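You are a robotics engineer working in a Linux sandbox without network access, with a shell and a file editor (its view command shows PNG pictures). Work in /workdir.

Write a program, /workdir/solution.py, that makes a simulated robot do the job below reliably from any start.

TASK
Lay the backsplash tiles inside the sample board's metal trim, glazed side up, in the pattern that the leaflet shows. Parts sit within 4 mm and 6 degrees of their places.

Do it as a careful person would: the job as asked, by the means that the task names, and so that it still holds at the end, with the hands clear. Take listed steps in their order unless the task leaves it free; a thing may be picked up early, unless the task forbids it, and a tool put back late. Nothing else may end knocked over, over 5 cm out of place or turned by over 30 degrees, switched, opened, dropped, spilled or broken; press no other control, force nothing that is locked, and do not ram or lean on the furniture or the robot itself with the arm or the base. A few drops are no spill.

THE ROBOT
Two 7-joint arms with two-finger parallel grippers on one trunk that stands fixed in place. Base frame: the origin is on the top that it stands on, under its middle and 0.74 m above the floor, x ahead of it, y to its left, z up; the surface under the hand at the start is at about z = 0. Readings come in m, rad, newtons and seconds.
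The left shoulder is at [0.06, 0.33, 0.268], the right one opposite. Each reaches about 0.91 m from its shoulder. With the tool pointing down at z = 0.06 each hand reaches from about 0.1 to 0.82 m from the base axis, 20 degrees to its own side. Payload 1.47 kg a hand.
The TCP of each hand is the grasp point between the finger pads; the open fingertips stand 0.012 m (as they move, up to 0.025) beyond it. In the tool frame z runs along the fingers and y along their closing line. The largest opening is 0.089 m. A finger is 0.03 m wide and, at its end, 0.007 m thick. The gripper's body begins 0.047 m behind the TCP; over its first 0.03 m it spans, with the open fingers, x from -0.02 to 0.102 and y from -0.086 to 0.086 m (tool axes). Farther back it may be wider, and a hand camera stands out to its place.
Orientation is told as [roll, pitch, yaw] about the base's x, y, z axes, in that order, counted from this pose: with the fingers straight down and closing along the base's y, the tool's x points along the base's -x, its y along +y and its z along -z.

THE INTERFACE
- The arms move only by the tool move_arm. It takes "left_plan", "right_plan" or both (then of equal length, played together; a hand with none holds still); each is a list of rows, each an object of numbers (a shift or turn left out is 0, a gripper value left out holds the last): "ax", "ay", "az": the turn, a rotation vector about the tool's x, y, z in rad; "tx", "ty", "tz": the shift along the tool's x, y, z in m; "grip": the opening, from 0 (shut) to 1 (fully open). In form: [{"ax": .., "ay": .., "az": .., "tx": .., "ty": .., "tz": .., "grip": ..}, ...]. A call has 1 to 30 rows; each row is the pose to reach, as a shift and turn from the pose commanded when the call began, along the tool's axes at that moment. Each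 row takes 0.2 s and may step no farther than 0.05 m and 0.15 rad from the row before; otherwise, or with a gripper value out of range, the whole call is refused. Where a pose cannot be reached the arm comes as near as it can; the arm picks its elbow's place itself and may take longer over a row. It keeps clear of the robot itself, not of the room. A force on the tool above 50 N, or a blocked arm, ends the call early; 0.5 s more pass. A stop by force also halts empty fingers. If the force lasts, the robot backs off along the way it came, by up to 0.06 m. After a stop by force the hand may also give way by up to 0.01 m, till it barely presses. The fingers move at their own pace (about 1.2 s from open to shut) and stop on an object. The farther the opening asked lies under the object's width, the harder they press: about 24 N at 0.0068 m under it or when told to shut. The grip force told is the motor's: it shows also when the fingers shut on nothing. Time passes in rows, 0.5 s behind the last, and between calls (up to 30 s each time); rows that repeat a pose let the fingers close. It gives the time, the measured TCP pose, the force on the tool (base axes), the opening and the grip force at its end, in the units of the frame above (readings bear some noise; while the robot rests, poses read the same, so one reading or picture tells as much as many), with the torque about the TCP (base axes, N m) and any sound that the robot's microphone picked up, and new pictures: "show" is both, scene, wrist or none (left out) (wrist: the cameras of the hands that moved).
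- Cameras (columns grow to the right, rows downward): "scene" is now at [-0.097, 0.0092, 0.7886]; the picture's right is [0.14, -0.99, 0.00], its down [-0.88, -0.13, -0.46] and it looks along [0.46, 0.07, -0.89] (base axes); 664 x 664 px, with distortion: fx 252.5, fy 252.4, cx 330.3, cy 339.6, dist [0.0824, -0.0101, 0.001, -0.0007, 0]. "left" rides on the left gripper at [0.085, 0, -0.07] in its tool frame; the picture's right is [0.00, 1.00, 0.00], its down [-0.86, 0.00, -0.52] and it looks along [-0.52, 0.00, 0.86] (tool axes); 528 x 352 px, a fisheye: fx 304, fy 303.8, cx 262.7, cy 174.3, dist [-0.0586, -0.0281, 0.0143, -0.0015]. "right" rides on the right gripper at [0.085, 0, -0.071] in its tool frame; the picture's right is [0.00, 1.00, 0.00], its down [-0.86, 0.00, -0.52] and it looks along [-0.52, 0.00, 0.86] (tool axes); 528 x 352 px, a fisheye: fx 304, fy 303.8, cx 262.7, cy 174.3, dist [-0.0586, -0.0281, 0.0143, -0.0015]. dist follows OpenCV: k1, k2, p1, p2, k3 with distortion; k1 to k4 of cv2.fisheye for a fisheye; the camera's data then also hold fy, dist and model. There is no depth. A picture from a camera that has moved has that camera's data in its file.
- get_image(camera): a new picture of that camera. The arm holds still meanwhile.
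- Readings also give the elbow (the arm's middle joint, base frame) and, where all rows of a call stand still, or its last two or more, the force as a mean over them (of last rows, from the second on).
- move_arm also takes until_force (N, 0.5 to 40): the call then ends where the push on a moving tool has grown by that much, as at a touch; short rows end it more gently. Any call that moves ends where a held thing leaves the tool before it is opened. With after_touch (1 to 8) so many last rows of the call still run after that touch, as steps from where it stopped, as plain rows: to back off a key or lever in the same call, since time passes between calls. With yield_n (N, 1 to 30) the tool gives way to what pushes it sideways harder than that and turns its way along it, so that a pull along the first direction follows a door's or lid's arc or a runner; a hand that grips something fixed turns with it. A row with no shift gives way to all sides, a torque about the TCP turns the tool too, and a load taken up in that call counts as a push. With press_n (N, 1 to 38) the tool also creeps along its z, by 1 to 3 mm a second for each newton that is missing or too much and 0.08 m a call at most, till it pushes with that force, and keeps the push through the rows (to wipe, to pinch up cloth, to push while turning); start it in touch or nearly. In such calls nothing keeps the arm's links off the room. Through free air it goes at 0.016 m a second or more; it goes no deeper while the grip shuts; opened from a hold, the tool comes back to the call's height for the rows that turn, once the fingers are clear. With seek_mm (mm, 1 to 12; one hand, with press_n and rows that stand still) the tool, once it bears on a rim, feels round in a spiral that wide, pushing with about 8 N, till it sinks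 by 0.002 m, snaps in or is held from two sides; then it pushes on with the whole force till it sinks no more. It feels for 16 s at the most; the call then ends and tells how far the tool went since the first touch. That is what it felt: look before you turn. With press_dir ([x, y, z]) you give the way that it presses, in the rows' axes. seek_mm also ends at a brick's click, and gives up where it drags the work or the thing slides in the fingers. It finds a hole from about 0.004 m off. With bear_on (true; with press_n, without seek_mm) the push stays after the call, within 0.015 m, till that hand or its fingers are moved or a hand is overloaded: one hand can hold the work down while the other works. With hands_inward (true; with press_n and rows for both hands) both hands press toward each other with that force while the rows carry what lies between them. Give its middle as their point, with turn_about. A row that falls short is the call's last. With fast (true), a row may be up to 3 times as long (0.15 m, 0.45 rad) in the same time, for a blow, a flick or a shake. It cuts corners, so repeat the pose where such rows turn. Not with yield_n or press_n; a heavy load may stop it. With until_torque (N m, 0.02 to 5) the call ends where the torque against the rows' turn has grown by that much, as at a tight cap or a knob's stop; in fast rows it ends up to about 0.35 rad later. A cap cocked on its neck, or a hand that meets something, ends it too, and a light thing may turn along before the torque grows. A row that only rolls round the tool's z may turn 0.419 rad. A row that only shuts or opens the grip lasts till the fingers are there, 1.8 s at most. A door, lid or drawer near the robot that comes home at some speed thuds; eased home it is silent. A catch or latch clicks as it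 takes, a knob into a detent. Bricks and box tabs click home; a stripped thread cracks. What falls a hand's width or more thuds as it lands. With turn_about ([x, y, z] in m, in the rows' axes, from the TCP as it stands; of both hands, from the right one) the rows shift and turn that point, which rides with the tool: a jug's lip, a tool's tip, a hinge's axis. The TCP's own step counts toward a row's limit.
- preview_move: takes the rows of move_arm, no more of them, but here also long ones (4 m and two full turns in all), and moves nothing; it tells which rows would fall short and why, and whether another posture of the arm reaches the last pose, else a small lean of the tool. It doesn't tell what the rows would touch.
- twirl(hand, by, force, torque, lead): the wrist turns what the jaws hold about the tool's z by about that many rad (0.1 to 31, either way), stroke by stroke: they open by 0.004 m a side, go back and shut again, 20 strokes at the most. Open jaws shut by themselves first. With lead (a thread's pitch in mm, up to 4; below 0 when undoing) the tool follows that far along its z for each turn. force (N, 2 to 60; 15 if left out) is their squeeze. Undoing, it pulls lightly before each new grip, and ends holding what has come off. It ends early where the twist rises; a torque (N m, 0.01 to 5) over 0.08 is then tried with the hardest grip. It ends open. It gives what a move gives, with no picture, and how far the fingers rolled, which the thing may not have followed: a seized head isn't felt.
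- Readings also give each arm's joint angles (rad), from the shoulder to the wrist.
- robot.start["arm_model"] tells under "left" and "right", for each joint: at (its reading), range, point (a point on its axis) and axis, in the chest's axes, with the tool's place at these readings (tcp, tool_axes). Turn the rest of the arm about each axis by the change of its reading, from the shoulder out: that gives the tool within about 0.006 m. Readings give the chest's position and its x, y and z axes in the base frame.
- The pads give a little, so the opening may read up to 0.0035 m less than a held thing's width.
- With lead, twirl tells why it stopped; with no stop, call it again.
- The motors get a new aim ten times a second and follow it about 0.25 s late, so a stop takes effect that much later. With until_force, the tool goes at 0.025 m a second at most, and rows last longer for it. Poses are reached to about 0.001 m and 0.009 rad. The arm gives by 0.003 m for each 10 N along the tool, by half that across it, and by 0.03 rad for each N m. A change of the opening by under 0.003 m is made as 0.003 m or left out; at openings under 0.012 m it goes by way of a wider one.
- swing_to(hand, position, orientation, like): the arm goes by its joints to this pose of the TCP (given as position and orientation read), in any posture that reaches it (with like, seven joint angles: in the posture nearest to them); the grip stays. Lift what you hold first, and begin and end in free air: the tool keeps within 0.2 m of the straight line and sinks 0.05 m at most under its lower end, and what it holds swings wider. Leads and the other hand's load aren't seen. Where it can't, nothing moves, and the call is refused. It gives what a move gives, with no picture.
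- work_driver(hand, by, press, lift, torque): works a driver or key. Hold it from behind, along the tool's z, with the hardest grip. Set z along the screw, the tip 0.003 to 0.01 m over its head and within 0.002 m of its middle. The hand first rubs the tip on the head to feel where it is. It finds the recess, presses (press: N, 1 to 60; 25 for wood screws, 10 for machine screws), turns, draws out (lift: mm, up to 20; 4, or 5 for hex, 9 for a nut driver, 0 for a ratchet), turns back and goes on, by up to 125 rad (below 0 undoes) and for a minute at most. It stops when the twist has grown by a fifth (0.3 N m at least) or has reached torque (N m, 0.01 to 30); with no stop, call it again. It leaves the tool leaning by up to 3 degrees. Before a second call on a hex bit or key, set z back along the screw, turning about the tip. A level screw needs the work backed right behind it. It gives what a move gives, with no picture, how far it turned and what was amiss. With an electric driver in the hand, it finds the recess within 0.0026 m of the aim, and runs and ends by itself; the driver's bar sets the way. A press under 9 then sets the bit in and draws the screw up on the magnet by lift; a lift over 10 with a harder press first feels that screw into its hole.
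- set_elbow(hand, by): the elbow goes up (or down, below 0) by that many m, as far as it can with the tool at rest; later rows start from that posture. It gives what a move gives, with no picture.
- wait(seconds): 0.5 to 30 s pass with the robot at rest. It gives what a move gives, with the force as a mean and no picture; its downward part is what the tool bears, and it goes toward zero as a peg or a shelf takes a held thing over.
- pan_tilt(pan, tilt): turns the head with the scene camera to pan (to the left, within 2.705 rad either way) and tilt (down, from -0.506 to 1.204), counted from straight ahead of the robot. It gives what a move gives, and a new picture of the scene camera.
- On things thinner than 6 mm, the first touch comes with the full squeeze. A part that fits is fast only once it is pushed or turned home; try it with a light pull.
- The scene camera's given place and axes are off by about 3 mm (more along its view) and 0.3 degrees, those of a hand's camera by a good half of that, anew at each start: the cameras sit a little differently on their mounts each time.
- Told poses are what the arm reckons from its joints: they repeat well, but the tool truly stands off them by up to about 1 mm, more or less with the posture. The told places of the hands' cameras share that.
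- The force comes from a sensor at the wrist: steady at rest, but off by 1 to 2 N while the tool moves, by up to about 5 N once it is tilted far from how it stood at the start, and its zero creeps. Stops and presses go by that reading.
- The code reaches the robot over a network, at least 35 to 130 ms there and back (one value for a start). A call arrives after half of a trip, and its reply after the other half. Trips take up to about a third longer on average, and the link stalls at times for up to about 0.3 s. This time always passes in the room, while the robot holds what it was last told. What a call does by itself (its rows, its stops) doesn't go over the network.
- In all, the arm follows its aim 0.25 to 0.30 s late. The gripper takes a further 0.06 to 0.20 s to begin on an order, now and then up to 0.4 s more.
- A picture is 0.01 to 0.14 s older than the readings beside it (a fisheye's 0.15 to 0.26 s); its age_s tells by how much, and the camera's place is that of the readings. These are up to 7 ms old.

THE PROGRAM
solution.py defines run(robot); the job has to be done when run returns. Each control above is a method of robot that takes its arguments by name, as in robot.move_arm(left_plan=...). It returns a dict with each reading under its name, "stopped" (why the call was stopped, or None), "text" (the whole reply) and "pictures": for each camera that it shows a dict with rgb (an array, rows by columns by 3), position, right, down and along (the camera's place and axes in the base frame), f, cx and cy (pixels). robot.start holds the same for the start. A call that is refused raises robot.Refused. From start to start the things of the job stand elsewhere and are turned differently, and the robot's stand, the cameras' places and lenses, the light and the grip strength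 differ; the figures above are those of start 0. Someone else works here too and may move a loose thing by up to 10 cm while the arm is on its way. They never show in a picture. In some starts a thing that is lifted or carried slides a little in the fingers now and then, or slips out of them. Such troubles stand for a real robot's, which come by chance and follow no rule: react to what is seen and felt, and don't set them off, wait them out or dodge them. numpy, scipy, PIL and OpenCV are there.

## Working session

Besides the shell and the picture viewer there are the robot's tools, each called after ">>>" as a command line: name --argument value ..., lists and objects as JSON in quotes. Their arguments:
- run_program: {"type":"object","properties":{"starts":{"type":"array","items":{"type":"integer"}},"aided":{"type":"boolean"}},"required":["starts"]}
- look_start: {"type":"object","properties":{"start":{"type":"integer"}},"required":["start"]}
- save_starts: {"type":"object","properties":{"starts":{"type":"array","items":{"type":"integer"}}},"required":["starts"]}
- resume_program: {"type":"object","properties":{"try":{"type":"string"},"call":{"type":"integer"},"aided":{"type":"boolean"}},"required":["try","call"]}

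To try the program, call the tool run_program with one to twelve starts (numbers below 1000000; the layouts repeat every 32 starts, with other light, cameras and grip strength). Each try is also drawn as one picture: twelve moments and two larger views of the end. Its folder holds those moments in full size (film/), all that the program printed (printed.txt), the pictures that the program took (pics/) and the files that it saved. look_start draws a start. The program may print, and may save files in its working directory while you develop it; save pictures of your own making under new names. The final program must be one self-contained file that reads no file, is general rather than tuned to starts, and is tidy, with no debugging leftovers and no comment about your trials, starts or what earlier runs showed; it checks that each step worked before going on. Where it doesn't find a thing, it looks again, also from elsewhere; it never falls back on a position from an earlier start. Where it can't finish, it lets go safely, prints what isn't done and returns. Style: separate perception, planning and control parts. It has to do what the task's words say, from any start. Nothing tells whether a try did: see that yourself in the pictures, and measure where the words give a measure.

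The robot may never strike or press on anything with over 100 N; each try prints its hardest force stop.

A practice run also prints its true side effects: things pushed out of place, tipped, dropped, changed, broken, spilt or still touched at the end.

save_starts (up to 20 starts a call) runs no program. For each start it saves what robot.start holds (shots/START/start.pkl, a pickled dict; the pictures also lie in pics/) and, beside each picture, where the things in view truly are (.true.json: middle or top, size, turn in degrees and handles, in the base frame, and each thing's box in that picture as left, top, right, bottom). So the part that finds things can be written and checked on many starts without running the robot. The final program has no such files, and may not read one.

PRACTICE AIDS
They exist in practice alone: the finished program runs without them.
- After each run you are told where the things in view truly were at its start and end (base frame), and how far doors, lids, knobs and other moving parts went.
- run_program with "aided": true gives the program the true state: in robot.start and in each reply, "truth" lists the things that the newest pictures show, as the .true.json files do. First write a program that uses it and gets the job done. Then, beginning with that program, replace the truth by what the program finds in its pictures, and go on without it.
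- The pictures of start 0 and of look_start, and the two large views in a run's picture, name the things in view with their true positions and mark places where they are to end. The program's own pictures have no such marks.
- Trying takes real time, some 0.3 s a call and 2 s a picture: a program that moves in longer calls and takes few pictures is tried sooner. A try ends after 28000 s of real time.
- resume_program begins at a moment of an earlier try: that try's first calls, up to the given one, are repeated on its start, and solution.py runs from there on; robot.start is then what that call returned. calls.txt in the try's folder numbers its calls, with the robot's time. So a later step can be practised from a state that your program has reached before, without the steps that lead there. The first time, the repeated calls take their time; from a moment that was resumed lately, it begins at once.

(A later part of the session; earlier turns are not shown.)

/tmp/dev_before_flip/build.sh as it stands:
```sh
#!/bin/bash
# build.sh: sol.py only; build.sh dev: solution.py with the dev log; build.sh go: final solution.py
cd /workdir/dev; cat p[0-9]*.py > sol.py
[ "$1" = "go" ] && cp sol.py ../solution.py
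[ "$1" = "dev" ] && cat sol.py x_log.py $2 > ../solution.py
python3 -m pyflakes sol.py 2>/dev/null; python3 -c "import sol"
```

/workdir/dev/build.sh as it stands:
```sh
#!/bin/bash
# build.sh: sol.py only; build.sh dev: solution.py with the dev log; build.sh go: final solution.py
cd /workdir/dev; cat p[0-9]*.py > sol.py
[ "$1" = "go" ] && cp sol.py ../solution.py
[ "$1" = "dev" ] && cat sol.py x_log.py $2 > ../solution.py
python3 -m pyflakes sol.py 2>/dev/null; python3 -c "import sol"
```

```bash
cd /workdir; dev/build.sh go; awk 'length>120' solution.py | wc -l; grep -n "#" solution.py | grep -v "# ---" ; grep -n "open(\|print(\|truth\|import " solution.py; cat dev/p2a_core.py dev/p2c_close.py
```

```text
0
19:# Geometry of the job and of the robot
27:# A kind is a tile in one way of lying. Its frame is on the upper face, with y along its length.
53:# The board's frame lies on the table under the middle of the trim, the label toward -y.
65:# The leaflet's steps in their order. "snug" is a small shift that saves play for later tiles.
81:# The leaflet's frame lies in the middle of its foot: x to the reader's right, y away from them.
89:# Where things are looked for, and the robot's own parts that stand on the table.
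95:# How far the fingertips stand beyond the TCP, by opening.
312:# Perception: pictures and edge fitting
418:# A straight edge of a model. "inward" points across it into the face that it bounds, "facing" is
419:# the normal of a wall that must be in sight, "brighter" is +1 or -1 where the face's shade is known.
445:        # Its face and walls are equally dark: of a wall in sight, the glaze's lower end shows best.
621:# Perception: finding the board, the leaflet and the tiles
888:# Perception: measuring at close range
942:    # A liner is as dark as the joints: only a side that borders on the bare board tells where it lies.
965:# Planning: reach and paths
976:# Points on the outside of the gripper's body, its camera and the wrist, in the tool's frame.
1147:# Planning: grasps, drags and the way into a slot
1150:# The joints between laid tiles leave no room for a finger, so a tile is held by the top of its
1151:# sides only, and let go when it is in its slot with the fingertips just over its neighbours.
1160:# A tile is turned over by passing it between the hands, which face each other with level fingers.
1166:# "hold" is the tool's pose in the tile's frame. A step without a slot leaves its tile on the table.
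1513:# Control: one arm
1645:# Control: the job
1666:    # Moving about
1694:    # Looking
1873:    # Handling a tile
2081:    # Checking laid tiles
2131:    # The job as a whole
7:from collections import namedtuple
8:from dataclasses import dataclass, field, replace
9:from itertools import product
11:import cv2
12:import numpy as np
13:from scipy.ndimage import gaussian_filter1d, map_coordinates
14:from scipy.optimize import linprog
15:from scipy.spatial.transform import Rotation
16:from scipy.special import expit
154:def footprint(pose, outline):
252:        return footprint(self.pose, KINDS[self.kind].outline)
298:        return ([Solid(footprint(self.board, PLATE), PLATE_TOP)]
299:                + [Solid(footprint(self.board, bar), TRIM_TOP) for bar in TRIM_BARS]
303:        stand = footprint(self.leaflet, box(-LEAFLET_WIDTH / 2, 0, LEAFLET_WIDTH / 2, LEAFLET_DEPTH))
435:    return outline_edges(footprint(pose, inset(KINDS[kind].outline, EASED_BY[0])), pose[2, 3] - EASED_BY[1], brighter)
683:            out = outside_by(footprint(flat(0, 0, 0, yaw), outline), offsets)
732:        picture[outside_by(footprint(slot_pose(slot), KINDS[slot.kind].outline), points) < 0.0005] = shades[slot.kind]
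796:        heights = np.maximum(heights, solid.top * (outside_by(solid.outline, footprint(place, points)) < 0))
851:    plate, fixed = footprint(scene.board, PLATE), replace(scene, loose=[]).supports()
1258:        outline = footprint(flat(0, 0, 0, yaw), KINDS[tile.kind].outline)
1339:        fallen = footprint(tile.pose @ flat(sign * 0.018, 0), GLAZES[tile.glaze].outline)
1342:        swept = footprint(tile.pose @ flat(sign * -0.007, 0), box(-0.025, -0.018, 0.025, 0.018))
1784:        if np.abs(footprint(board, TRIM_INSIDE) - footprint(known, TRIM_INSIDE)).max() > 0.003:
2182:        print("All tiles are laid.")
2186:        print(f"Not done: {trouble}. Tiles not laid: {left or 'none'}.")
2190:        print(f"Not done: the arms couldn't be parked: {trouble}")
# ----------------------------------------------------------------------------
# Perception: pictures and edge fitting
# ----------------------------------------------------------------------------


SHEET = frame(turn=(np.pi / 2 - LEAFLET_LEAN, 0, 0))


class View:
    """A picture with its camera model and a mask of what hides the table in it."""

    def __init__(self, picture, mount=np.eye(4)):
        self.rgb = np.asarray(picture["rgb"], np.float32)
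        axes = np.column_stack([picture[name] for name in ("right", "down", "along")])
        self.told = frame(picture["position"], Rotation.from_matrix(axes).as_matrix())
        self.pose = self.told @ mount
        self.focal = np.array([picture["f"], picture.get("fy", picture["f"])])
        self.centre = np.array([picture["cx"], picture["cy"]])
        self.dist = np.asarray(picture.get("dist", np.zeros(5)), float)
        self.fisheye = picture.get("model") == "fisheye"
        red, green, blue = cv2.split(self.rgb)
        self.channels = [(red + green + blue) / 3, 0.9 * (red - green), 0.9 * (blue - green)]
        self.hidden = np.zeros(self.rgb.shape[:2], np.uint8)
        if self.fisheye:
            rows, columns = np.indices(self.hidden.shape)
            self.hidden[np.hypot(columns - self.centre[0], rows - self.centre[1]) > 292] = 1
        self.wood = np.zeros(3)

    @property
    def origin(self):
        return self.pose[:3, 3]

    def at_level(self, point, z):
        """Where the line of sight to a point meets a height."""
        ray = point - self.origin
        return self.origin + ray * (z - self.origin[2]) / ray[2]

    def project(self, points, pose=None):
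        x, y, z = np.moveaxis(apply(inverse(self.pose if pose is None else pose), points), -1, 0)
        k = self.dist
        if self.fisheye:
            radius = np.hypot(x, y) + 1e-12
            angle = np.minimum(np.arctan2(radius, z), 1.5)
            a2 = angle * angle
            gain = angle * (1 + a2 * (k[0] + a2 * (k[1] + a2 * (k[2] + a2 * k[3])))) / radius
            u, v = x * gain, y * gain
        else:
            z = np.maximum(z, np.hypot(x, y) / 2.2 + 1e-9)
            x, y = x / z, y / z
            r2 = x * x + y * y
            gain = 1 + r2 * (k[0] + r2 * (k[1] + r2 * k[4]))
            u = x * gain + 2 * k[2] * x * y + k[3] * (r2 + 2 * x * x)
            v = y * gain + k[2] * (r2 + 2 * y * y) + 2 * k[3] * x * y
        return np.stack([u, v], axis=-1) * self.focal + self.centre

    def cover(self, mask, corners, grow=0):
        """Marks the convex body with these corners in a mask."""
        corners = np.asarray(corners)
        between = np.concatenate([corners[:, None] * t + corners[None] * (1 - t) for t in (0.25, 0.5, 1.0)])
        pixels = self.project(between.reshape(-1, 3)).round().astype(np.int32)
        hull = cv2.convexHull(pixels)
        cv2.fillConvexPoly(mask, hull, 1)
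        if grow:
            cv2.polylines(mask, [hull], True, 1, 2 * grow)

    def hide_fingers(self, tool, opening):
        tip, half = tip_reach(opening), opening / 2
        for sign in (-1, 1):
            levels = ((tip, 0.0, 0.008), (tip - 0.06, 0.0, 0.024))
            finger = [(x, sign * (half + y), z) for z, *ys in levels for y in ys for x in (-0.016, 0.016)]
            levels = ((tip - 0.04, half, half + 0.022), (-0.06, min(half, 0.02), half + 0.06))
            link = [(x, sign * y, z) for z, *ys in levels for y in ys for x in (-0.016, 0.018)]
            self.cover(self.hidden, apply(tool, finger), 3)
            self.cover(self.hidden, apply(tool, link), 3)
        self.hidden[-12:] = 1

    def hide_leaflet(self, leaflet):
        for x in np.linspace(-0.5, 0.5, 7)[:-1] * LEAFLET_WIDTH:
            for y in np.linspace(0, 1, 5)[:-1] * LEAFLET_LENGTH:
                patch = apply(leaflet @ SHEET, at_height(box(x, y, x + LEAFLET_WIDTH / 6, y + LEAFLET_LENGTH / 4), 0))
                if ((patch - self.origin) @ self.pose[:3, 2] > 0.01).all():
                    self.cover(self.hidden, patch)

    def hide_arm(self, bones):
        ball = 0.055 * np.vstack([np.eye(3), -np.eye(3), np.mgrid[-1:2:2, -1:2:2, -1:2:2].reshape(3, -1).T / 3 ** 0.5])
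        for a, b in zip(bones, bones[1:]):
            for point in np.linspace(a, b, int(np.linalg.norm(b - a) / 0.04) + 1):
                if (point - self.origin) @ self.pose[:3, 2] > 0.15:
                    self.cover(self.hidden, point + ball)

    def sees(self, pixels, mask=None, border=3):
        mask = self.hidden if mask is None else mask
        height, width = mask.shape
        column, row = np.moveaxis(np.round(pixels).astype(int), -1, 0)
        inside = (column >= border) & (column < width - border) & (row >= border) & (row < height - border)
        return inside & (mask[row.clip(0, height - 1), column.clip(0, width - 1)] == 0)

    def colours(self, points):
        """Lightness, redness and blueness against the table's wood, and which points are in sight."""
        pixels = self.project(points)
        where = pixels.reshape(-1, pixels.shape[-2], 2).astype(np.float32)
        rgb = cv2.remap(cv2.GaussianBlur(self.rgb, (0, 0), 0.7), where, None, cv2.INTER_LINEAR)
        red, green, blue = np.moveaxis(np.log(rgb + 4).reshape(*pixels.shape[:-1], 3), -1, 0)
        colour = np.stack([(red + green + blue) / 3, red - green, blue - green], axis=-1)
        return (colour - self.wood).astype(np.float32), self.sees(pixels)


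# A straight edge of a model. "inward" points across it into the face that it bounds, "facing" is
# the normal of a wall that must be in sight, "brighter" is +1 or -1 where the face's shade is known.
Edge = namedtuple("Edge", "start end inward facing brighter weight")
Fit = namedtuple("Fit", "pose mount support quality spread")


def outline_edges(outline, z, brighter=0, weight=1.0, hole=False):
    return [Edge(np.append(a, z), np.append(b, z), np.append(n if hole else -n, 0), None, brighter, weight)
            for a, b, n in zip(*sides(outline))]


def wall_edges(outline, z, weight, hole=False):
    return [Edge(np.append(a, z), np.append(b, z), np.array([0, 0, 1.0]), np.append(-n if hole else n, 0),
                 -1 if hole else 0, weight) for a, b, n in zip(*sides(outline))]


def face_edges(kind, brighter, pose=np.eye(4)):
    return outline_edges(footprint(pose, inset(KINDS[kind].outline, EASED_BY[0])), pose[2, 3] - EASED_BY[1], brighter)


def tile_edges(kind):
    """The edges of the upper face, those where the walls' colour changes, and those at the bottom."""
    shape = KINDS[kind]
    depth = {FACE_UP: GLAZE_DEPTH, FACE_DOWN: THICKNESS - GLAZE_DEPTH, ON_EDGE: shape.height}[shape.lie]
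    brighter = 0 if shape.lie == FACE_DOWN else {"white": 1, "liner": -1}.get(shape.glaze, 0)
    change = wall_edges(shape.outline, -depth, 0.5)
    if kind == "liner":
        # Its face and walls are equally dark: of a wall in sight, the glaze's lower end shows best.
        change = [edge._replace(brighter=-1, weight=1.0) for edge in change]
    return face_edges(kind, brighter) + change + wall_edges(shape.outline, -shape.height, 0.3)


BOARD_EDGES = (outline_edges(TRIM_INSIDE, TRIM_SHOULDER, 1, hole=True)
               + outline_edges(TRIM_OUTSIDE, TRIM_SHOULDER, 1, 0.6)
               + outline_edges(PLATE, PLATE_TOP - 0.0005) + outline_edges(LABEL, PLATE_TOP + 0.0006)
               + wall_edges(TRIM_INSIDE, PLATE_TOP, 0.3, hole=True))
BOARD_EDGES[14] = BOARD_EDGES[14]._replace(facing=np.array([0, -0.87, 0.5]))
LEAFLET_EDGES = [edge._replace(start=apply(SHEET, edge.start), end=apply(SHEET, edge.end),
                               inward=apply(SHEET, edge.inward))
                 for edge in outline_edges(box(-LEAFLET_WIDTH / 2, 0, LEAFLET_WIDTH / 2, LEAFLET_LENGTH), 0.0, 1)]


class EdgeSamples:
    """Points along a model's edges in one view, each with the picture's steps across it."""

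    STEP = 0.5

    def __init__(self, view, camera, mask, edges, pose, window):
        self.view = view
        eye = apply(inverse(pose), camera[:3, 3])
        rows = []
        for number, edge in edges:
            if edge.facing is not None and (eye - edge.start) @ edge.facing < 0.002:
                continue
            length = np.linalg.norm(edge.end - edge.start)
            spacing = 7 * np.linalg.norm(eye - (edge.start + edge.end) / 2) / view.focal[0]
            count = int(np.clip(length / spacing, 3, 40))
            along = (edge.end - edge.start) / length
            rows += [(*(edge.start + along * s), *along, *edge.inward, number, edge.brighter, edge.weight)
                     for s in (np.arange(count) + 1.0) * length / (count + 1)]
        rows = np.array(rows).reshape(-1, 12)
        self.tried = rows[:, 9].astype(int)
        pixels, ahead, inside = (view.project(apply(pose, rows[:, :3] + 1e-4 * d), camera)
                                 for d in (0.0, rows[:, 3:6], rows[:, 6:9]))
        tangent = (ahead - pixels) / (np.linalg.norm(ahead - pixels, axis=1, keepdims=True) + 1e-12)
        normal = tangent[:, ::-1] * [1, -1]
        normal *= np.where(((inside - pixels) * normal).sum(axis=1, keepdims=True) < 0, -1, 1)
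        keep = view.sees(pixels, mask, border=4)
        rows, tangent = rows[keep], tangent[keep]
        self.points, self.pixels, self.normal = rows[:, :3], pixels[keep], normal[keep]
        self.edge, self.weight = rows[:, 9].astype(int), rows[:, 11]
        self.offsets, self.strengths = self._steps(tangent, rows[:, 10], window)

    def _steps(self, tangent, brighter, window):
        across = np.arange(-window - 3, window + 3.01, self.STEP)
        grid = (self.pixels[:, None, None] + across[None, :, None, None] * self.normal[:, None, None]
                + np.arange(-3, 3.1)[None, None, :, None] * tangent[:, None, None])
        profiles = np.array([map_coordinates(channel, [grid[..., 1], grid[..., 0]], order=1, mode="nearest")
                             for channel in self.view.channels]).mean(axis=-1)
        slopes = gaussian_filter1d(profiles, 0.6 / self.STEP, axis=-1, order=1) / self.STEP
        size = np.sqrt((slopes ** 2).sum(axis=0))
        before, peak, after = size[:, :-2], size[:, 1:-1], size[:, 2:]
        offsets = across[1:-1] + self.STEP * 0.5 * (before - after) / np.minimum(before - 2 * peak + after, -1e-6)
        contrast = peak / (profiles[0][:, 1:-1] + 30)
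        contrast *= np.where(slopes[0][:, 1:-1] * brighter[:, None] < -0.5 * peak, 0.3, 1.0)
        strengths = contrast ** 2 / (contrast ** 2 + 0.028 ** 2) * (1 + contrast.clip(0, 0.2)) / 1.2
        strengths *= (peak > before) & (peak >= after)
        best = np.argsort(-strengths, axis=1)[:, :int(3 + window / 2)]
        return np.take_along_axis(offsets, best, 1), np.take_along_axis(strengths, best, 1)

    def shifts(self, pose, camera):
        """How far the points move across their edges, in pixels, under other poses."""
        return ((self.view.project(apply(pose, self.points), camera) - self.pixels) * self.normal).sum(axis=1)

    def match(self, shifts, width):
        """For shifted points: how well each meets a step, and how far off that step is."""
        misses = self.offsets - shifts[:, None]
        scores = self.strengths * np.exp(-0.5 * (misses / width) ** 2)
        best = scores.argmax(axis=1)[:, None]
        return np.take_along_axis(scores, best, 1)[:, 0], np.take_along_axis(misses, best, 1)[:, 0]


class EdgeFitter:
    """Fits a model's pose, and on request the camera's mount, to the edges in some views.

    The twelve parameters are a shift and a turn of the model, then of the camera, each in its own
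    frame. "sigma" tells how well each is known beforehand; 0 keeps it fixed.
    """

    def __init__(self, views, edges, pose, sigma, blockers=()):
        self.edges, self.start, self.parts = [], pose, []
        self.sigma = np.pad(np.asarray(sigma, float), (0, 12 - len(sigma)))
        self.values = np.zeros(12)
        self.add(views, edges, blockers)

    def add(self, views, edges, blockers):
        """Adds edges to the model. They aren't looked for behind the blockers, which are given by their corners."""
        for view in views:
            mask = view.hidden.copy()
            for corners in blockers:
                view.cover(mask, corners, 2)
            self.parts.append((view, mask, list(enumerate(edges, len(self.edges)))))
        self.edges += edges
        return self

    def _poses(self, values):
        return self.start @ frame(values[:3], values[3:6]), frame(values[6:9], values[9:])

    def _sample(self, window):
        pose, mount = self._poses(self.values)
        return [EdgeSamples(view, view.pose @ mount, mask, edges, pose, window) for view, mask, edges in self.parts]

    def _shifts(self, samples, values):
        pose, mount = self._poses(values)
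        return [s.shifts(pose, s.view.pose @ mount) for s in samples]

    def _jacobian(self, samples, free):
        here = np.concatenate(self._shifts(samples, self.values))
        return np.column_stack([(np.concatenate(self._shifts(samples, self.values + 1e-5 * np.eye(12)[i])) - here)
                                / 1e-5 for i in free])

    def search(self, reach):
        """Tries a grid of poses within the reach of up to three parameters, coarse to fine."""
        free = np.flatnonzero(reach)
        reach = np.asarray(reach, float)[free]
        for _ in range(4):
            samples = self._sample(1)
            if sum(len(s.points) for s in samples) < 6:
                break
            jacobian = self._jacobian(samples, free)
            travel = np.percentile(np.abs(jacobian), 97, axis=0) * reach
            counts = np.ceil(travel / 0.9).clip(1, 8).astype(int)
            width = max(0.9, float((travel / counts).max()) * 0.8)
            window = int(min(40, np.abs(jacobian * reach).sum(axis=1).max() + 2))
            samples = self._sample(window)
            bins = np.arange(-window, window + 0.01, 0.5)
            table = np.vstack([(s.strengths[:, None] * np.exp(-0.5 * (
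                (s.offsets[:, None] - bins[None, :, None]) / width) ** 2)).max(axis=2) * s.weight[:, None]
                for s in samples]).astype(np.float32)
            grid = np.stack(np.meshgrid(*[np.linspace(-r, r, 2 * n + 1) for r, n in zip(reach, counts)]), -1)
            grid = grid.reshape(-1, len(free))
            index = np.rint((grid @ jacobian.T + window) * 2).astype(int).clip(0, len(bins) - 1)
            scores = table[np.arange(len(table)), index].sum(axis=1)
            scores *= 1 - 0.02 * ((grid / reach) ** 2).sum(axis=1)
            self.values[free] += grid[scores.argmax()]
            if width <= 1.0:
                break
            reach = reach / counts * 1.5
        return self

    def refine(self, widths=(1.5, 1.0, 0.7)):
        """Robust least squares on the nearest steps."""
        free = np.flatnonzero(self.sigma)
        prior = np.diag(self.sigma[free] ** -2)
        information = prior
        for width in widths:
            samples = self._sample(int(2 * width) + 2)
            jacobian = self._jacobian(samples, free)
            for _ in range(4):
                matches = [s.match(d, width) for s, d in zip(samples, self._shifts(samples, self.values))]
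                scores, misses = np.concatenate(matches, axis=1)
                weights = scores * np.concatenate([s.weight for s in samples]) / 0.8 ** 2
                information = jacobian.T @ (jacobian * weights[:, None]) + prior
                self.values[free] += np.linalg.solve(
                    information, jacobian.T @ (weights * misses) - prior @ self.values[free])
        return self._result(samples, free, information)

    def _result(self, samples, free, information):
        scores = np.concatenate([s.match(d, 1.0)[0] for s, d in zip(samples, self._shifts(samples, self.values))])
        edge = np.concatenate([s.edge for s in samples])
        weight = np.concatenate([s.weight for s in samples])
        seen = np.bincount(edge, minlength=len(self.edges))
        support = np.bincount(edge, scores, len(self.edges)) / np.maximum(seen, 1)
        tried = np.bincount(np.concatenate([s.tried for s in samples]), minlength=len(self.edges))
        support[seen < np.maximum(2, 0.15 * tried)] = np.nan
        main = weight >= 0.6
        spread = np.zeros(12)
        spread[free] = np.sqrt(np.diag(np.linalg.inv(information)))
        quality = float(scores[main].mean()) if main.sum() >= 6 else 0.0
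        return Fit(*self._poses(self.values), support, quality, spread)


# ----------------------------------------------------------------------------
# Perception: measuring at close range
# ----------------------------------------------------------------------------

MOUNT_PLAY = [0.002] * 3 + [0.003] * 3


def calibrate_hand(views, board):
    """The board's pose and a hand camera's true mount, from views with different turns of the hand."""
    fits = []
    for pose in board_yaws(board):
        rough = EdgeFitter(views[:1], BOARD_EDGES, pose, planar(0.01, 0.05)).search(planar(0.014, 0.03)).refine()
        fitter = EdgeFitter(views, BOARD_EDGES, rough.pose, planar(0.01, 0.05, 0.0003, 0.0005) + MOUNT_PLAY)
        fits.append(fitter.refine((6, 4, 2.5, 1.5, 1.0, 0.7)))
    return max(fits, key=lambda fit: fit.quality)


def calibrate_head(view, board):
    """The head camera's true mount, from the board at its known place."""
    fitter = EdgeFitter([view], BOARD_EDGES, board, [0] * 6 + [0.003] * 3 + [0.004] * 3)
    return fitter.search([0] * 6 + [0.012, 0.012]).refine().mount


def levelled(pose, z, about=(0.0, 0.0)):
    """The level pose at a height that agrees with this one at a point of its own."""
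    return flat(*apply(pose, (*about, 0))[:2], z, yaw_of(pose)) @ flat(-about[0], -about[1])


def refit_board(view, scene, about, others=(), landmarks=False):
    """The board's pose as this view shows it around one of its points, or None if it isn't there.

    "others" are tiles that hide some of it. With "landmarks" the bright laid tiles count as part of it.
    """
    hiding = [tile.corners for tile in others]
    faces = [edge._replace(weight=0.6) for slot, pose in scene.laid.items()
             if landmarks and PATTERN[slot].kind != "liner" for edge in face_edges(PATTERN[slot].kind, 1, pose)]

    def fitter(shift, turn):
        return EdgeFitter([view], BOARD_EDGES, scene.board, planar(shift, turn, 0.0005, 0.002),
                          hiding + [tile.corners for tile in scene.laid_tiles()]).add([view], faces, hiding)

    fit = fitter(0.0006, 0.002).refine((2.5, 1.5, 1.0, 0.7))
    if fit.quality < 0.6:
        wider = fitter(0.005, 0.03).search(planar(0.008, 0.03)).refine()
        fit = wider if wider.quality > fit.quality + 0.1 else fit
    return levelled(fit.pose, 0.0, about) if fit.quality > 0.42 else None


def refit_laid(view, scene, slot, shift=0.003):
    """A laid tile's pose on the board as this view shows it, or None if it isn't seen there."""
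    kind, pose = PATTERN[slot].kind, scene.laid[slot]
    if kind != "liner":
        fitter = EdgeFitter([view], face_edges(kind, 1), scene.board @ pose, planar(0.002, 0.04))
        tile = judge_tile(view, kind, fitter.search(planar(shift, 12 * shift)).refine())
        return inverse(scene.board) @ tile.pose if tile.quality > 0.35 else None
    # A liner is as dark as the joints: only a side that borders on the bare board tells where it lies.
    bare = [edge for edge in face_edges(kind, -1)[1::2]
            if all(outside_by(outline, apply(pose, (edge.start + edge.end) / 2 - 0.008 * edge.inward)) > 0
                   for outline in scene.laid_outlines(slot))]
    if bare:
        fitter = EdgeFitter([view], bare, scene.board @ pose, (0.002, 0, 0, 0, 0, 0.02))
        fit = fitter.search((shift, 0, 0, 0, 0, 8 * shift)).refine()
        pose = inverse(scene.board) @ fit.pose if fit.quality > 0.4 else None
    return pose if pose is not None and glaze_mark(view, kind, scene.board @ pose) > 0.5 else None


def refit_held(view, kind, expected):
    """The pose of the tile between the fingers, where it can slide and tip, or None if it isn't seen."""
    edges = tile_edges(kind)
    firm = EdgeFitter([view], edges, expected, (0.001, 0.003, 0.0004, 0, 0, 0.006)).search((0.0016, 0.004)).refine()
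    centred = expected @ flat((inverse(expected) @ firm.pose)[0, 3], 0)
    fitter = EdgeFitter([view], edges, centred, (0.0007, 0.01, 0.003, 0.08, 0, 0.006))
    slid = fitter.search((0, 0.014, 0.005, 0.2)).refine()
    best = slid if slid.quality > firm.quality + 0.12 else firm
    return best.pose if best.quality > 0.45 else None
```

```bash
cd /workdir; cat dev/p3a_paths.py dev/p4a_arm.py
```

```text
# ----------------------------------------------------------------------------
# Planning: reach and paths
# ----------------------------------------------------------------------------

NEAREST = 0.205
FARTHEST = 0.72
WRIST_RANGE = 2.85
TRAVEL_HEIGHT = 0.10
SKIMMING_HEIGHT = 0.065
STAGING_RADIUS = 0.23
OTHER_ARM_RADIUS = 0.185

# Points on the outside of the gripper's body, its camera and the wrist, in the tool's frame.
HAND = np.vstack([at_height(rim_points(outline, 0.025), z) for outline, z in (
    (box(-0.02, -0.086, 0.02, 0.086), -0.047), (box(0.02, -0.025, 0.104, 0.025), -0.047),
    (box(-0.02, -0.05, 0.02, 0.05), 0.0), (box(-0.045, -0.06, 0.11, 0.06), -0.1),
    (disc((0, 0), 0.065), -0.16), (disc((0, 0), 0.075), -0.22))])


class Chain:
    """An arm's kinematic chain."""

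    def __init__(self, model, chest):
        self.angles = np.array(model["at"])
        self.points = np.vstack([model["point"], model["tcp"]]) + chest
        self.axes = np.array(model["axis"])
        self.base = self.points[0, :2]
        self.shoulder = np.append(self.base, self.points[1, 2])
        self.side = np.sign(self.base[1])
        self.housing = -0.055 * self.side * self.axes[1]

    def bones(self, angles):
        """The line through the arm's foot, its joints, the shoulder's housing and the TCP."""
        moved, line = np.eye(4), [np.append(self.base, 0.0)]
        for point, axis, change in zip(self.points, self.axes, np.asarray(angles) - self.angles):
            line.append(apply(moved, point + (self.housing if len(line) == 2 else 0)))
            moved = moved @ frame(point, axis / np.linalg.norm(axis) * change) @ frame(-point)
        return np.array(line + [apply(moved, self.points[-1])])

    def swivel(self, angles):
        """How far the elbow is turned from its highest place, about the line from the shoulder to the wrist."""
        bones = self.bones(angles)
        wrist, elbow = bones[6] - self.shoulder, bones[4] - self.shoulder
        aside = np.cross((0, 0, 1.0), wrist)
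        upward = np.cross(wrist, aside) / np.linalg.norm(wrist)
        return float(np.arctan2(elbow @ aside, elbow @ upward))

    def polar(self, point):
        x, y = point[:2] - self.base
        return float(np.hypot(x, y)), float(np.arctan2(y, x))

    def from_other_arm(self, point):
        return np.linalg.norm(point[..., :2] - self.base * [1, -1], axis=-1)

    def spin(self, tool):
        """How far the wrist is turned from where the camera faces away from the arm's foot."""
        return wrap(heading_and_lean(tool)[0] - self.polar(tool[:3, 3])[1])

    def pose_at(self, radius, bearing, z, spin=0.0):
        x, y = self.base + radius * np.array([np.cos(bearing), np.sin(bearing)])
        return hand_pose((x, y, z), bearing + spin)

    def pose_over(self, point, z, spin=0.0):
        return self.pose_at(*self.polar(point), z, spin)

    def plain_posture(self, tool):
        sense = np.sign(self.axes[0, 2])
        return [float(sense * self.polar(tool[:3, 3])[1]), 0.0, 0.0, 1.8, 0.0, 1.3, float(-sense * self.spin(tool))]

    def reaches(self, tool, margin=0.0):
        return (NEAREST + margin < self.polar(tool[:3, 3])[0] < FARTHEST - margin
                and self.from_other_arm(tool[:3, 3]) > OTHER_ARM_RADIUS + margin
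                and abs(self.spin(tool)) < WRIST_RANGE - 10 * margin)

    def lean_needed(self, point):
        """How far the hand has to lean away from the arm's foot for its tip to get to a point."""
        short = NEAREST + 0.01 - self.polar(point)[0]
        return min(0.5, 0.1 + 4.5 * short) if short > 0 else 0.0

    @property
    def rest(self):
        return self.pose_at(0.30, 0.6 * self.side, 0.33)

    def crossing(self, start, goal, bend=0.0):
        """A path that keeps off the arm's foot, and the wrist off its limit. "bend" draws it inward, or ahead."""
        least = min(0.225, self.polar(start[:3, 3])[0], self.polar(goal[:3, 3])[0])
        poses = []
        for share in np.linspace(0, 1, 17)[1:]:
            bulge = bend * np.sin(np.pi * share) ** 0.5
            point = start[:3, 3] + share * (goal[:3, 3] - start[:3, 3]) + (max(0.0, -bulge), 0, 0)
            radius, bearing = self.polar(point)
            radius = max(least, radius - max(0.0, bulge))
            spin = self.spin(start) + share * (self.spin(goal) - self.spin(start))
            lean = heading_and_lean(start)[1] * (1 - share) + heading_and_lean(goal)[1] * share
            poses.append(hand_pose(self.pose_at(radius, bearing, point[2])[:3, 3], bearing + spin, lean))
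        return poses


def raised(pose, z):
    return shifted(pose, (0, 0, max(0.0, z - pose[2, 3])))


def hand_room(scene, tool, body=HAND):
    """How far the hand keeps from the leaflet, the trunk and what stands beyond the table's sides."""
    points = apply(tool, body)
    x, y, z = apply(inverse(scene.leaflet), points).T
    leaflet = np.max([z * np.sin(LEAFLET_LEAN) - y * np.cos(LEAFLET_LEAN), np.abs(x) - LEAFLET_WIDTH / 2,
                      z - LEAFLET_LENGTH * np.cos(LEAFLET_LEAN), y - LEAFLET_DEPTH], axis=0)
    trunk = np.hypot(*points[:, :2].T) - np.where(points[:, 2] < 0.05, TRUNK_FOOT_RADIUS, TRUNK_RADIUS)
    beyond = 0.15 - outside_by(scene.table, points)
    return float(min(leaflet.min(), trunk.min(), beyond.min()))


def headroom(solids, tool):
    """How far the gripper's body keeps from the low things under it."""
    points = apply(tool, HAND[HAND[:, 2] < 0])
    return min(np.maximum(outside_by(solid.outline, points), points[:, 2] - solid.top).min() for solid in solids)


def loaded_hand(kind, held):
    """The hand's points together with those of the tile that it holds."""
    return np.vstack([HAND, apply(held, at_height(rim_points(KINDS[kind].outline, 0.02), -THICKNESS))])


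def route(chain, scene, start, goal, height=TRAVEL_HEIGHT, body=HAND):
    """The legs of a free path: up, across and down. None if there is none."""
    def near_foot(pose):
        return chain.polar(pose[:3, 3])[0] < NEAREST - 0.01

    def above(pose, z):
        return raised(pose, SKIMMING_HEIGHT if near_foot(pose) else z)

    def staged(pose, z):
        radius, bearing = chain.polar(pose[:3, 3])
        outward = (STAGING_RADIUS - radius) * near_foot(pose)
        for turn in np.array([0.0, -0.4, -0.8]) * np.sign(bearing):
            way = np.array([np.cos(bearing + turn), np.sin(bearing + turn), 0]) / np.cos(turn / 2)
            stage = shifted(raised(pose, z), outward * way)
            if hand_room(scene, stage, body) > 0.02:
                break
        return stage

    needed = min(0.02, hand_room(scene, start, body), hand_room(scene, goal, body)) - 0.003
    for z, bend in ((height, 0.0), (height, 0.07), (height, -0.07), (height, 0.15), (height + 0.1, 0.15), (0.33, 0.1)):
        crossing = chain.crossing(staged(start, z), staged(goal, z), bend)
        if all(hand_room(scene, pose, body) > needed for pose in crossing):
            up, over = above(start, z), above(goal, z)
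            legs = [[up], [staged(start, z), *crossing, over], [goal]]
            return legs[int(up[2, 3] < start[2, 3] + 0.003):2 + int(over[2, 3] > goal[2, 3])]
    return None


def lookouts(chain, scene, point, z):
    """Poses from which the hand's camera sees a point of the table well."""
    radius, bearing = chain.polar(point)
    spins = ((0, 0), (0, 1.3), (0, -1.3), (0.03, 2.5), (0.03, -2.5), (0.08, 2.7), (0.08, -2.7))
    for (up, aside), (back, spin) in product(((0, 0), (0.05, 0.08), (0.07, 0), (0.1, 0.16)), spins):
        reach = np.clip(radius - back, STAGING_RADIUS, FARTHEST - 0.04)
        pose = chain.pose_at(reach, bearing - np.sign(bearing) * aside / reach, z + up, spin)
        x, y, depth = apply(inverse(pose), (*point[:2], 0.0)) - HAND_CAMERA
        in_sight = -1.1 < x / depth < -0.1 and abs(y) < 0.8 * depth
        if in_sight and hand_room(scene, pose) > 0.015 and chain.from_other_arm(pose[:3, 3]) > OTHER_ARM_RADIUS + 0.03:
            yield pose


def divide(start, legs, step, turn, rest=False):
    """Evenly spaced poses along each leg of a path, no farther apart than the step and the turn."""
    poses = []
    for leg in legs:
        line = [start, *leg]
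        lengths = np.cumsum([0.0] + [max(np.linalg.norm(b[:3, 3] - a[:3, 3]) / step,
                                         np.linalg.norm(turn_between(a, b)) / turn, 1e-9)
                                     for a, b in zip(line, leg)])
        marks = np.linspace(0, lengths[-1], int(lengths[-1]) + 2)[1:]
        for place in np.interp(marks, lengths, np.arange(len(line))):
            index = min(int(place), len(leg) - 1)
            poses.append(blend(line[index], line[index + 1], place - index))
        start = leg[-1]
        poses += [start] * rest
    return poses


# ----------------------------------------------------------------------------
# Control: one arm
# ----------------------------------------------------------------------------


class Link:
    """The connection to the robot, with the newest readings."""

    def __init__(self, robot):
        self.robot = robot
        self.readings = dict(robot.start)

    def call(self, name, **arguments):
        reply = getattr(self.robot, name)(**arguments)
        if "left_position" in reply or "right_position" in reply:
            self.readings.update(reply)
        return reply

    def picture(self, camera):
        return self.call("get_image", camera=camera)["pictures"][camera]


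class Arm:
    ROW_KEYS = ("tx", "ty", "tz", "ax", "ay", "az")
    ROW_TURN = 0.135

    def __init__(self, link, name):
        self.link, self.name = link, name
        self.chain = Chain(link.readings["arm_model"][name], link.readings["chest position"])
        self.mount = np.eye(4)

    def reading(self, what):
        return self.link.readings[f"{self.name}_{what}"]

    @property
    def pose(self):
        turn = Rotation.from_euler("xyz", self.reading("orientation")).as_matrix()
        return frame(self.reading("position"), turn @ TOOL_DOWN)

    @property
    def opening(self):
        return self.reading("grip_width")

    @property
    def bones(self):
        return self.chain.bones(self.reading("joint angles"))

    @property
    def is_twisted(self):
        """Whether the shoulder is turning over, so that the elbow can't be raised any more."""
        return abs(self.reading("joint angles")[2]) > 1.3

    @property
    def touches_laid_face(self):
        """Whether the shut fingertips stand as high as the face of a tile that lies flat on the board."""
        return abs(lowest_fingertip(self.pose, 0.0) - LAID_TOP) < 0.002

    def _rows(self, start, poses, opening):
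        rows, last = [], np.zeros(3)
        for pose in poses:
            turn = turn_between(start, pose)
            axis = turn / (np.linalg.norm(turn) + 1e-12)
            last = turn + axis * 2 * np.pi * np.round((last - turn) @ axis / (2 * np.pi))
            rows.append(dict(zip(self.ROW_KEYS, map(float, [*apply(inverse(start), pose[:3, 3]), *last]))))
        return rows if opening is None else [dict(row, grip=min(1.0, opening / FULL_OPENING)) for row in rows]

    def _send(self, poses, opening=None, **options):
        return self.link.call("move_arm", **{f"{self.name}_plan": self._rows(self.pose, poses, opening)}, **options)

    def can_follow(self, legs, opening):
        start = hand_pose(self.pose[:3, 3], heading_and_lean(self.pose)[0]) if tilt_of(self.pose) < 0.03 else self.pose
        rows = self._rows(start, divide(start, legs, 0.2, 1.0), opening)
        try:
            reply = self.link.call("preview_move", **{f"{self.name}_plan": rows})
        except self.link.robot.Refused:
            return False
        return "every row is in reach" in reply["text"]

    def follow(self, legs, step=0.04, opening=None, **options):
        """Moves along the legs of a path, with a short rest after each. Tells why it stopped, or None."""
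        poses = divide(self.pose, legs, step, self.ROW_TURN, rest="until_force" not in options)
        while poses:
            first = divide(self.pose, [poses[:1]], 0.049, 0.149)
            batch, poses = (first + poses[1:])[:30], (first + poses[1:])[30:]
            stopped = self._send(batch, opening, **options)["stopped"]
            if stopped:
                return stopped
            if np.linalg.norm(self.pose[:3, 3] - batch[-1][:3, 3]) > 0.012:
                return "fell short"
        return None

    def go(self, pose, **options):
        return self.follow([[pose]], **options)

    def settle(self, pose, tolerance=0.0004, tries=5):
        """Works off the joints' play with small corrections, unless something holds against them."""
        force = np.array(self.reading("wrist_force"))
        for _ in range(tries):
            error = inverse(self.pose) @ pose
            turn = np.abs(turn_between(self.pose, pose)) * [0.03, 0.04, 0.07]
            pushing = np.linalg.norm(self.reading("wrist_force") - force) > 3.5
            if pushing or max(np.abs(error[:3, 3]).max(), turn.max()) < tolerance:
                break
            self._send(divide(self.pose, [[pose]], 0.005, 0.05))

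    def rub(self, goal):
        """Moves to a pose with the fingertips pressed down, in stages that each change the lean only a little."""
        for stage in divide(self.pose, [[goal]], 0.1, 0.07):
            start = self.pose
            end = shifted(stage, (0, 0, start[2, 3] - stage[2, 3]))
            poses = [start, *divide(start, [[end]], 0.006, 0.03, rest=True)]
            if self._send(poses, press_n=6, press_dir=(-start[2, :3]).tolist())["stopped"]:
                break

    def feel_round(self):
        """Rubs in a small spiral until what the fingertips press on sinks."""
        self.link.call("move_arm", **{f"{self.name}_plan": [{}] * 3}, press_n=6, seek_mm=4)

    def raise_elbow(self):
        if abs(self.chain.swivel(self.reading("joint angles"))) > 0.3:
            self.link.call("set_elbow", hand=self.name, by=0.4)

    def grip(self, opening):
        self.link.call("move_arm", **{f"{self.name}_plan": [{"grip": min(1.0, opening / FULL_OPENING)}]})

    def swing(self, pose):
        """Goes to a pose by the joints, in the plain elbow-up posture."""
        orientation = Rotation.from_matrix(pose[:3, :3] @ TOOL_DOWN).as_euler("xyz")
        self.link.call("swing_to", hand=self.name, position=pose[:3, 3].tolist(),
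                       orientation=orientation.tolist(), like=self.chain.plain_posture(pose))
```

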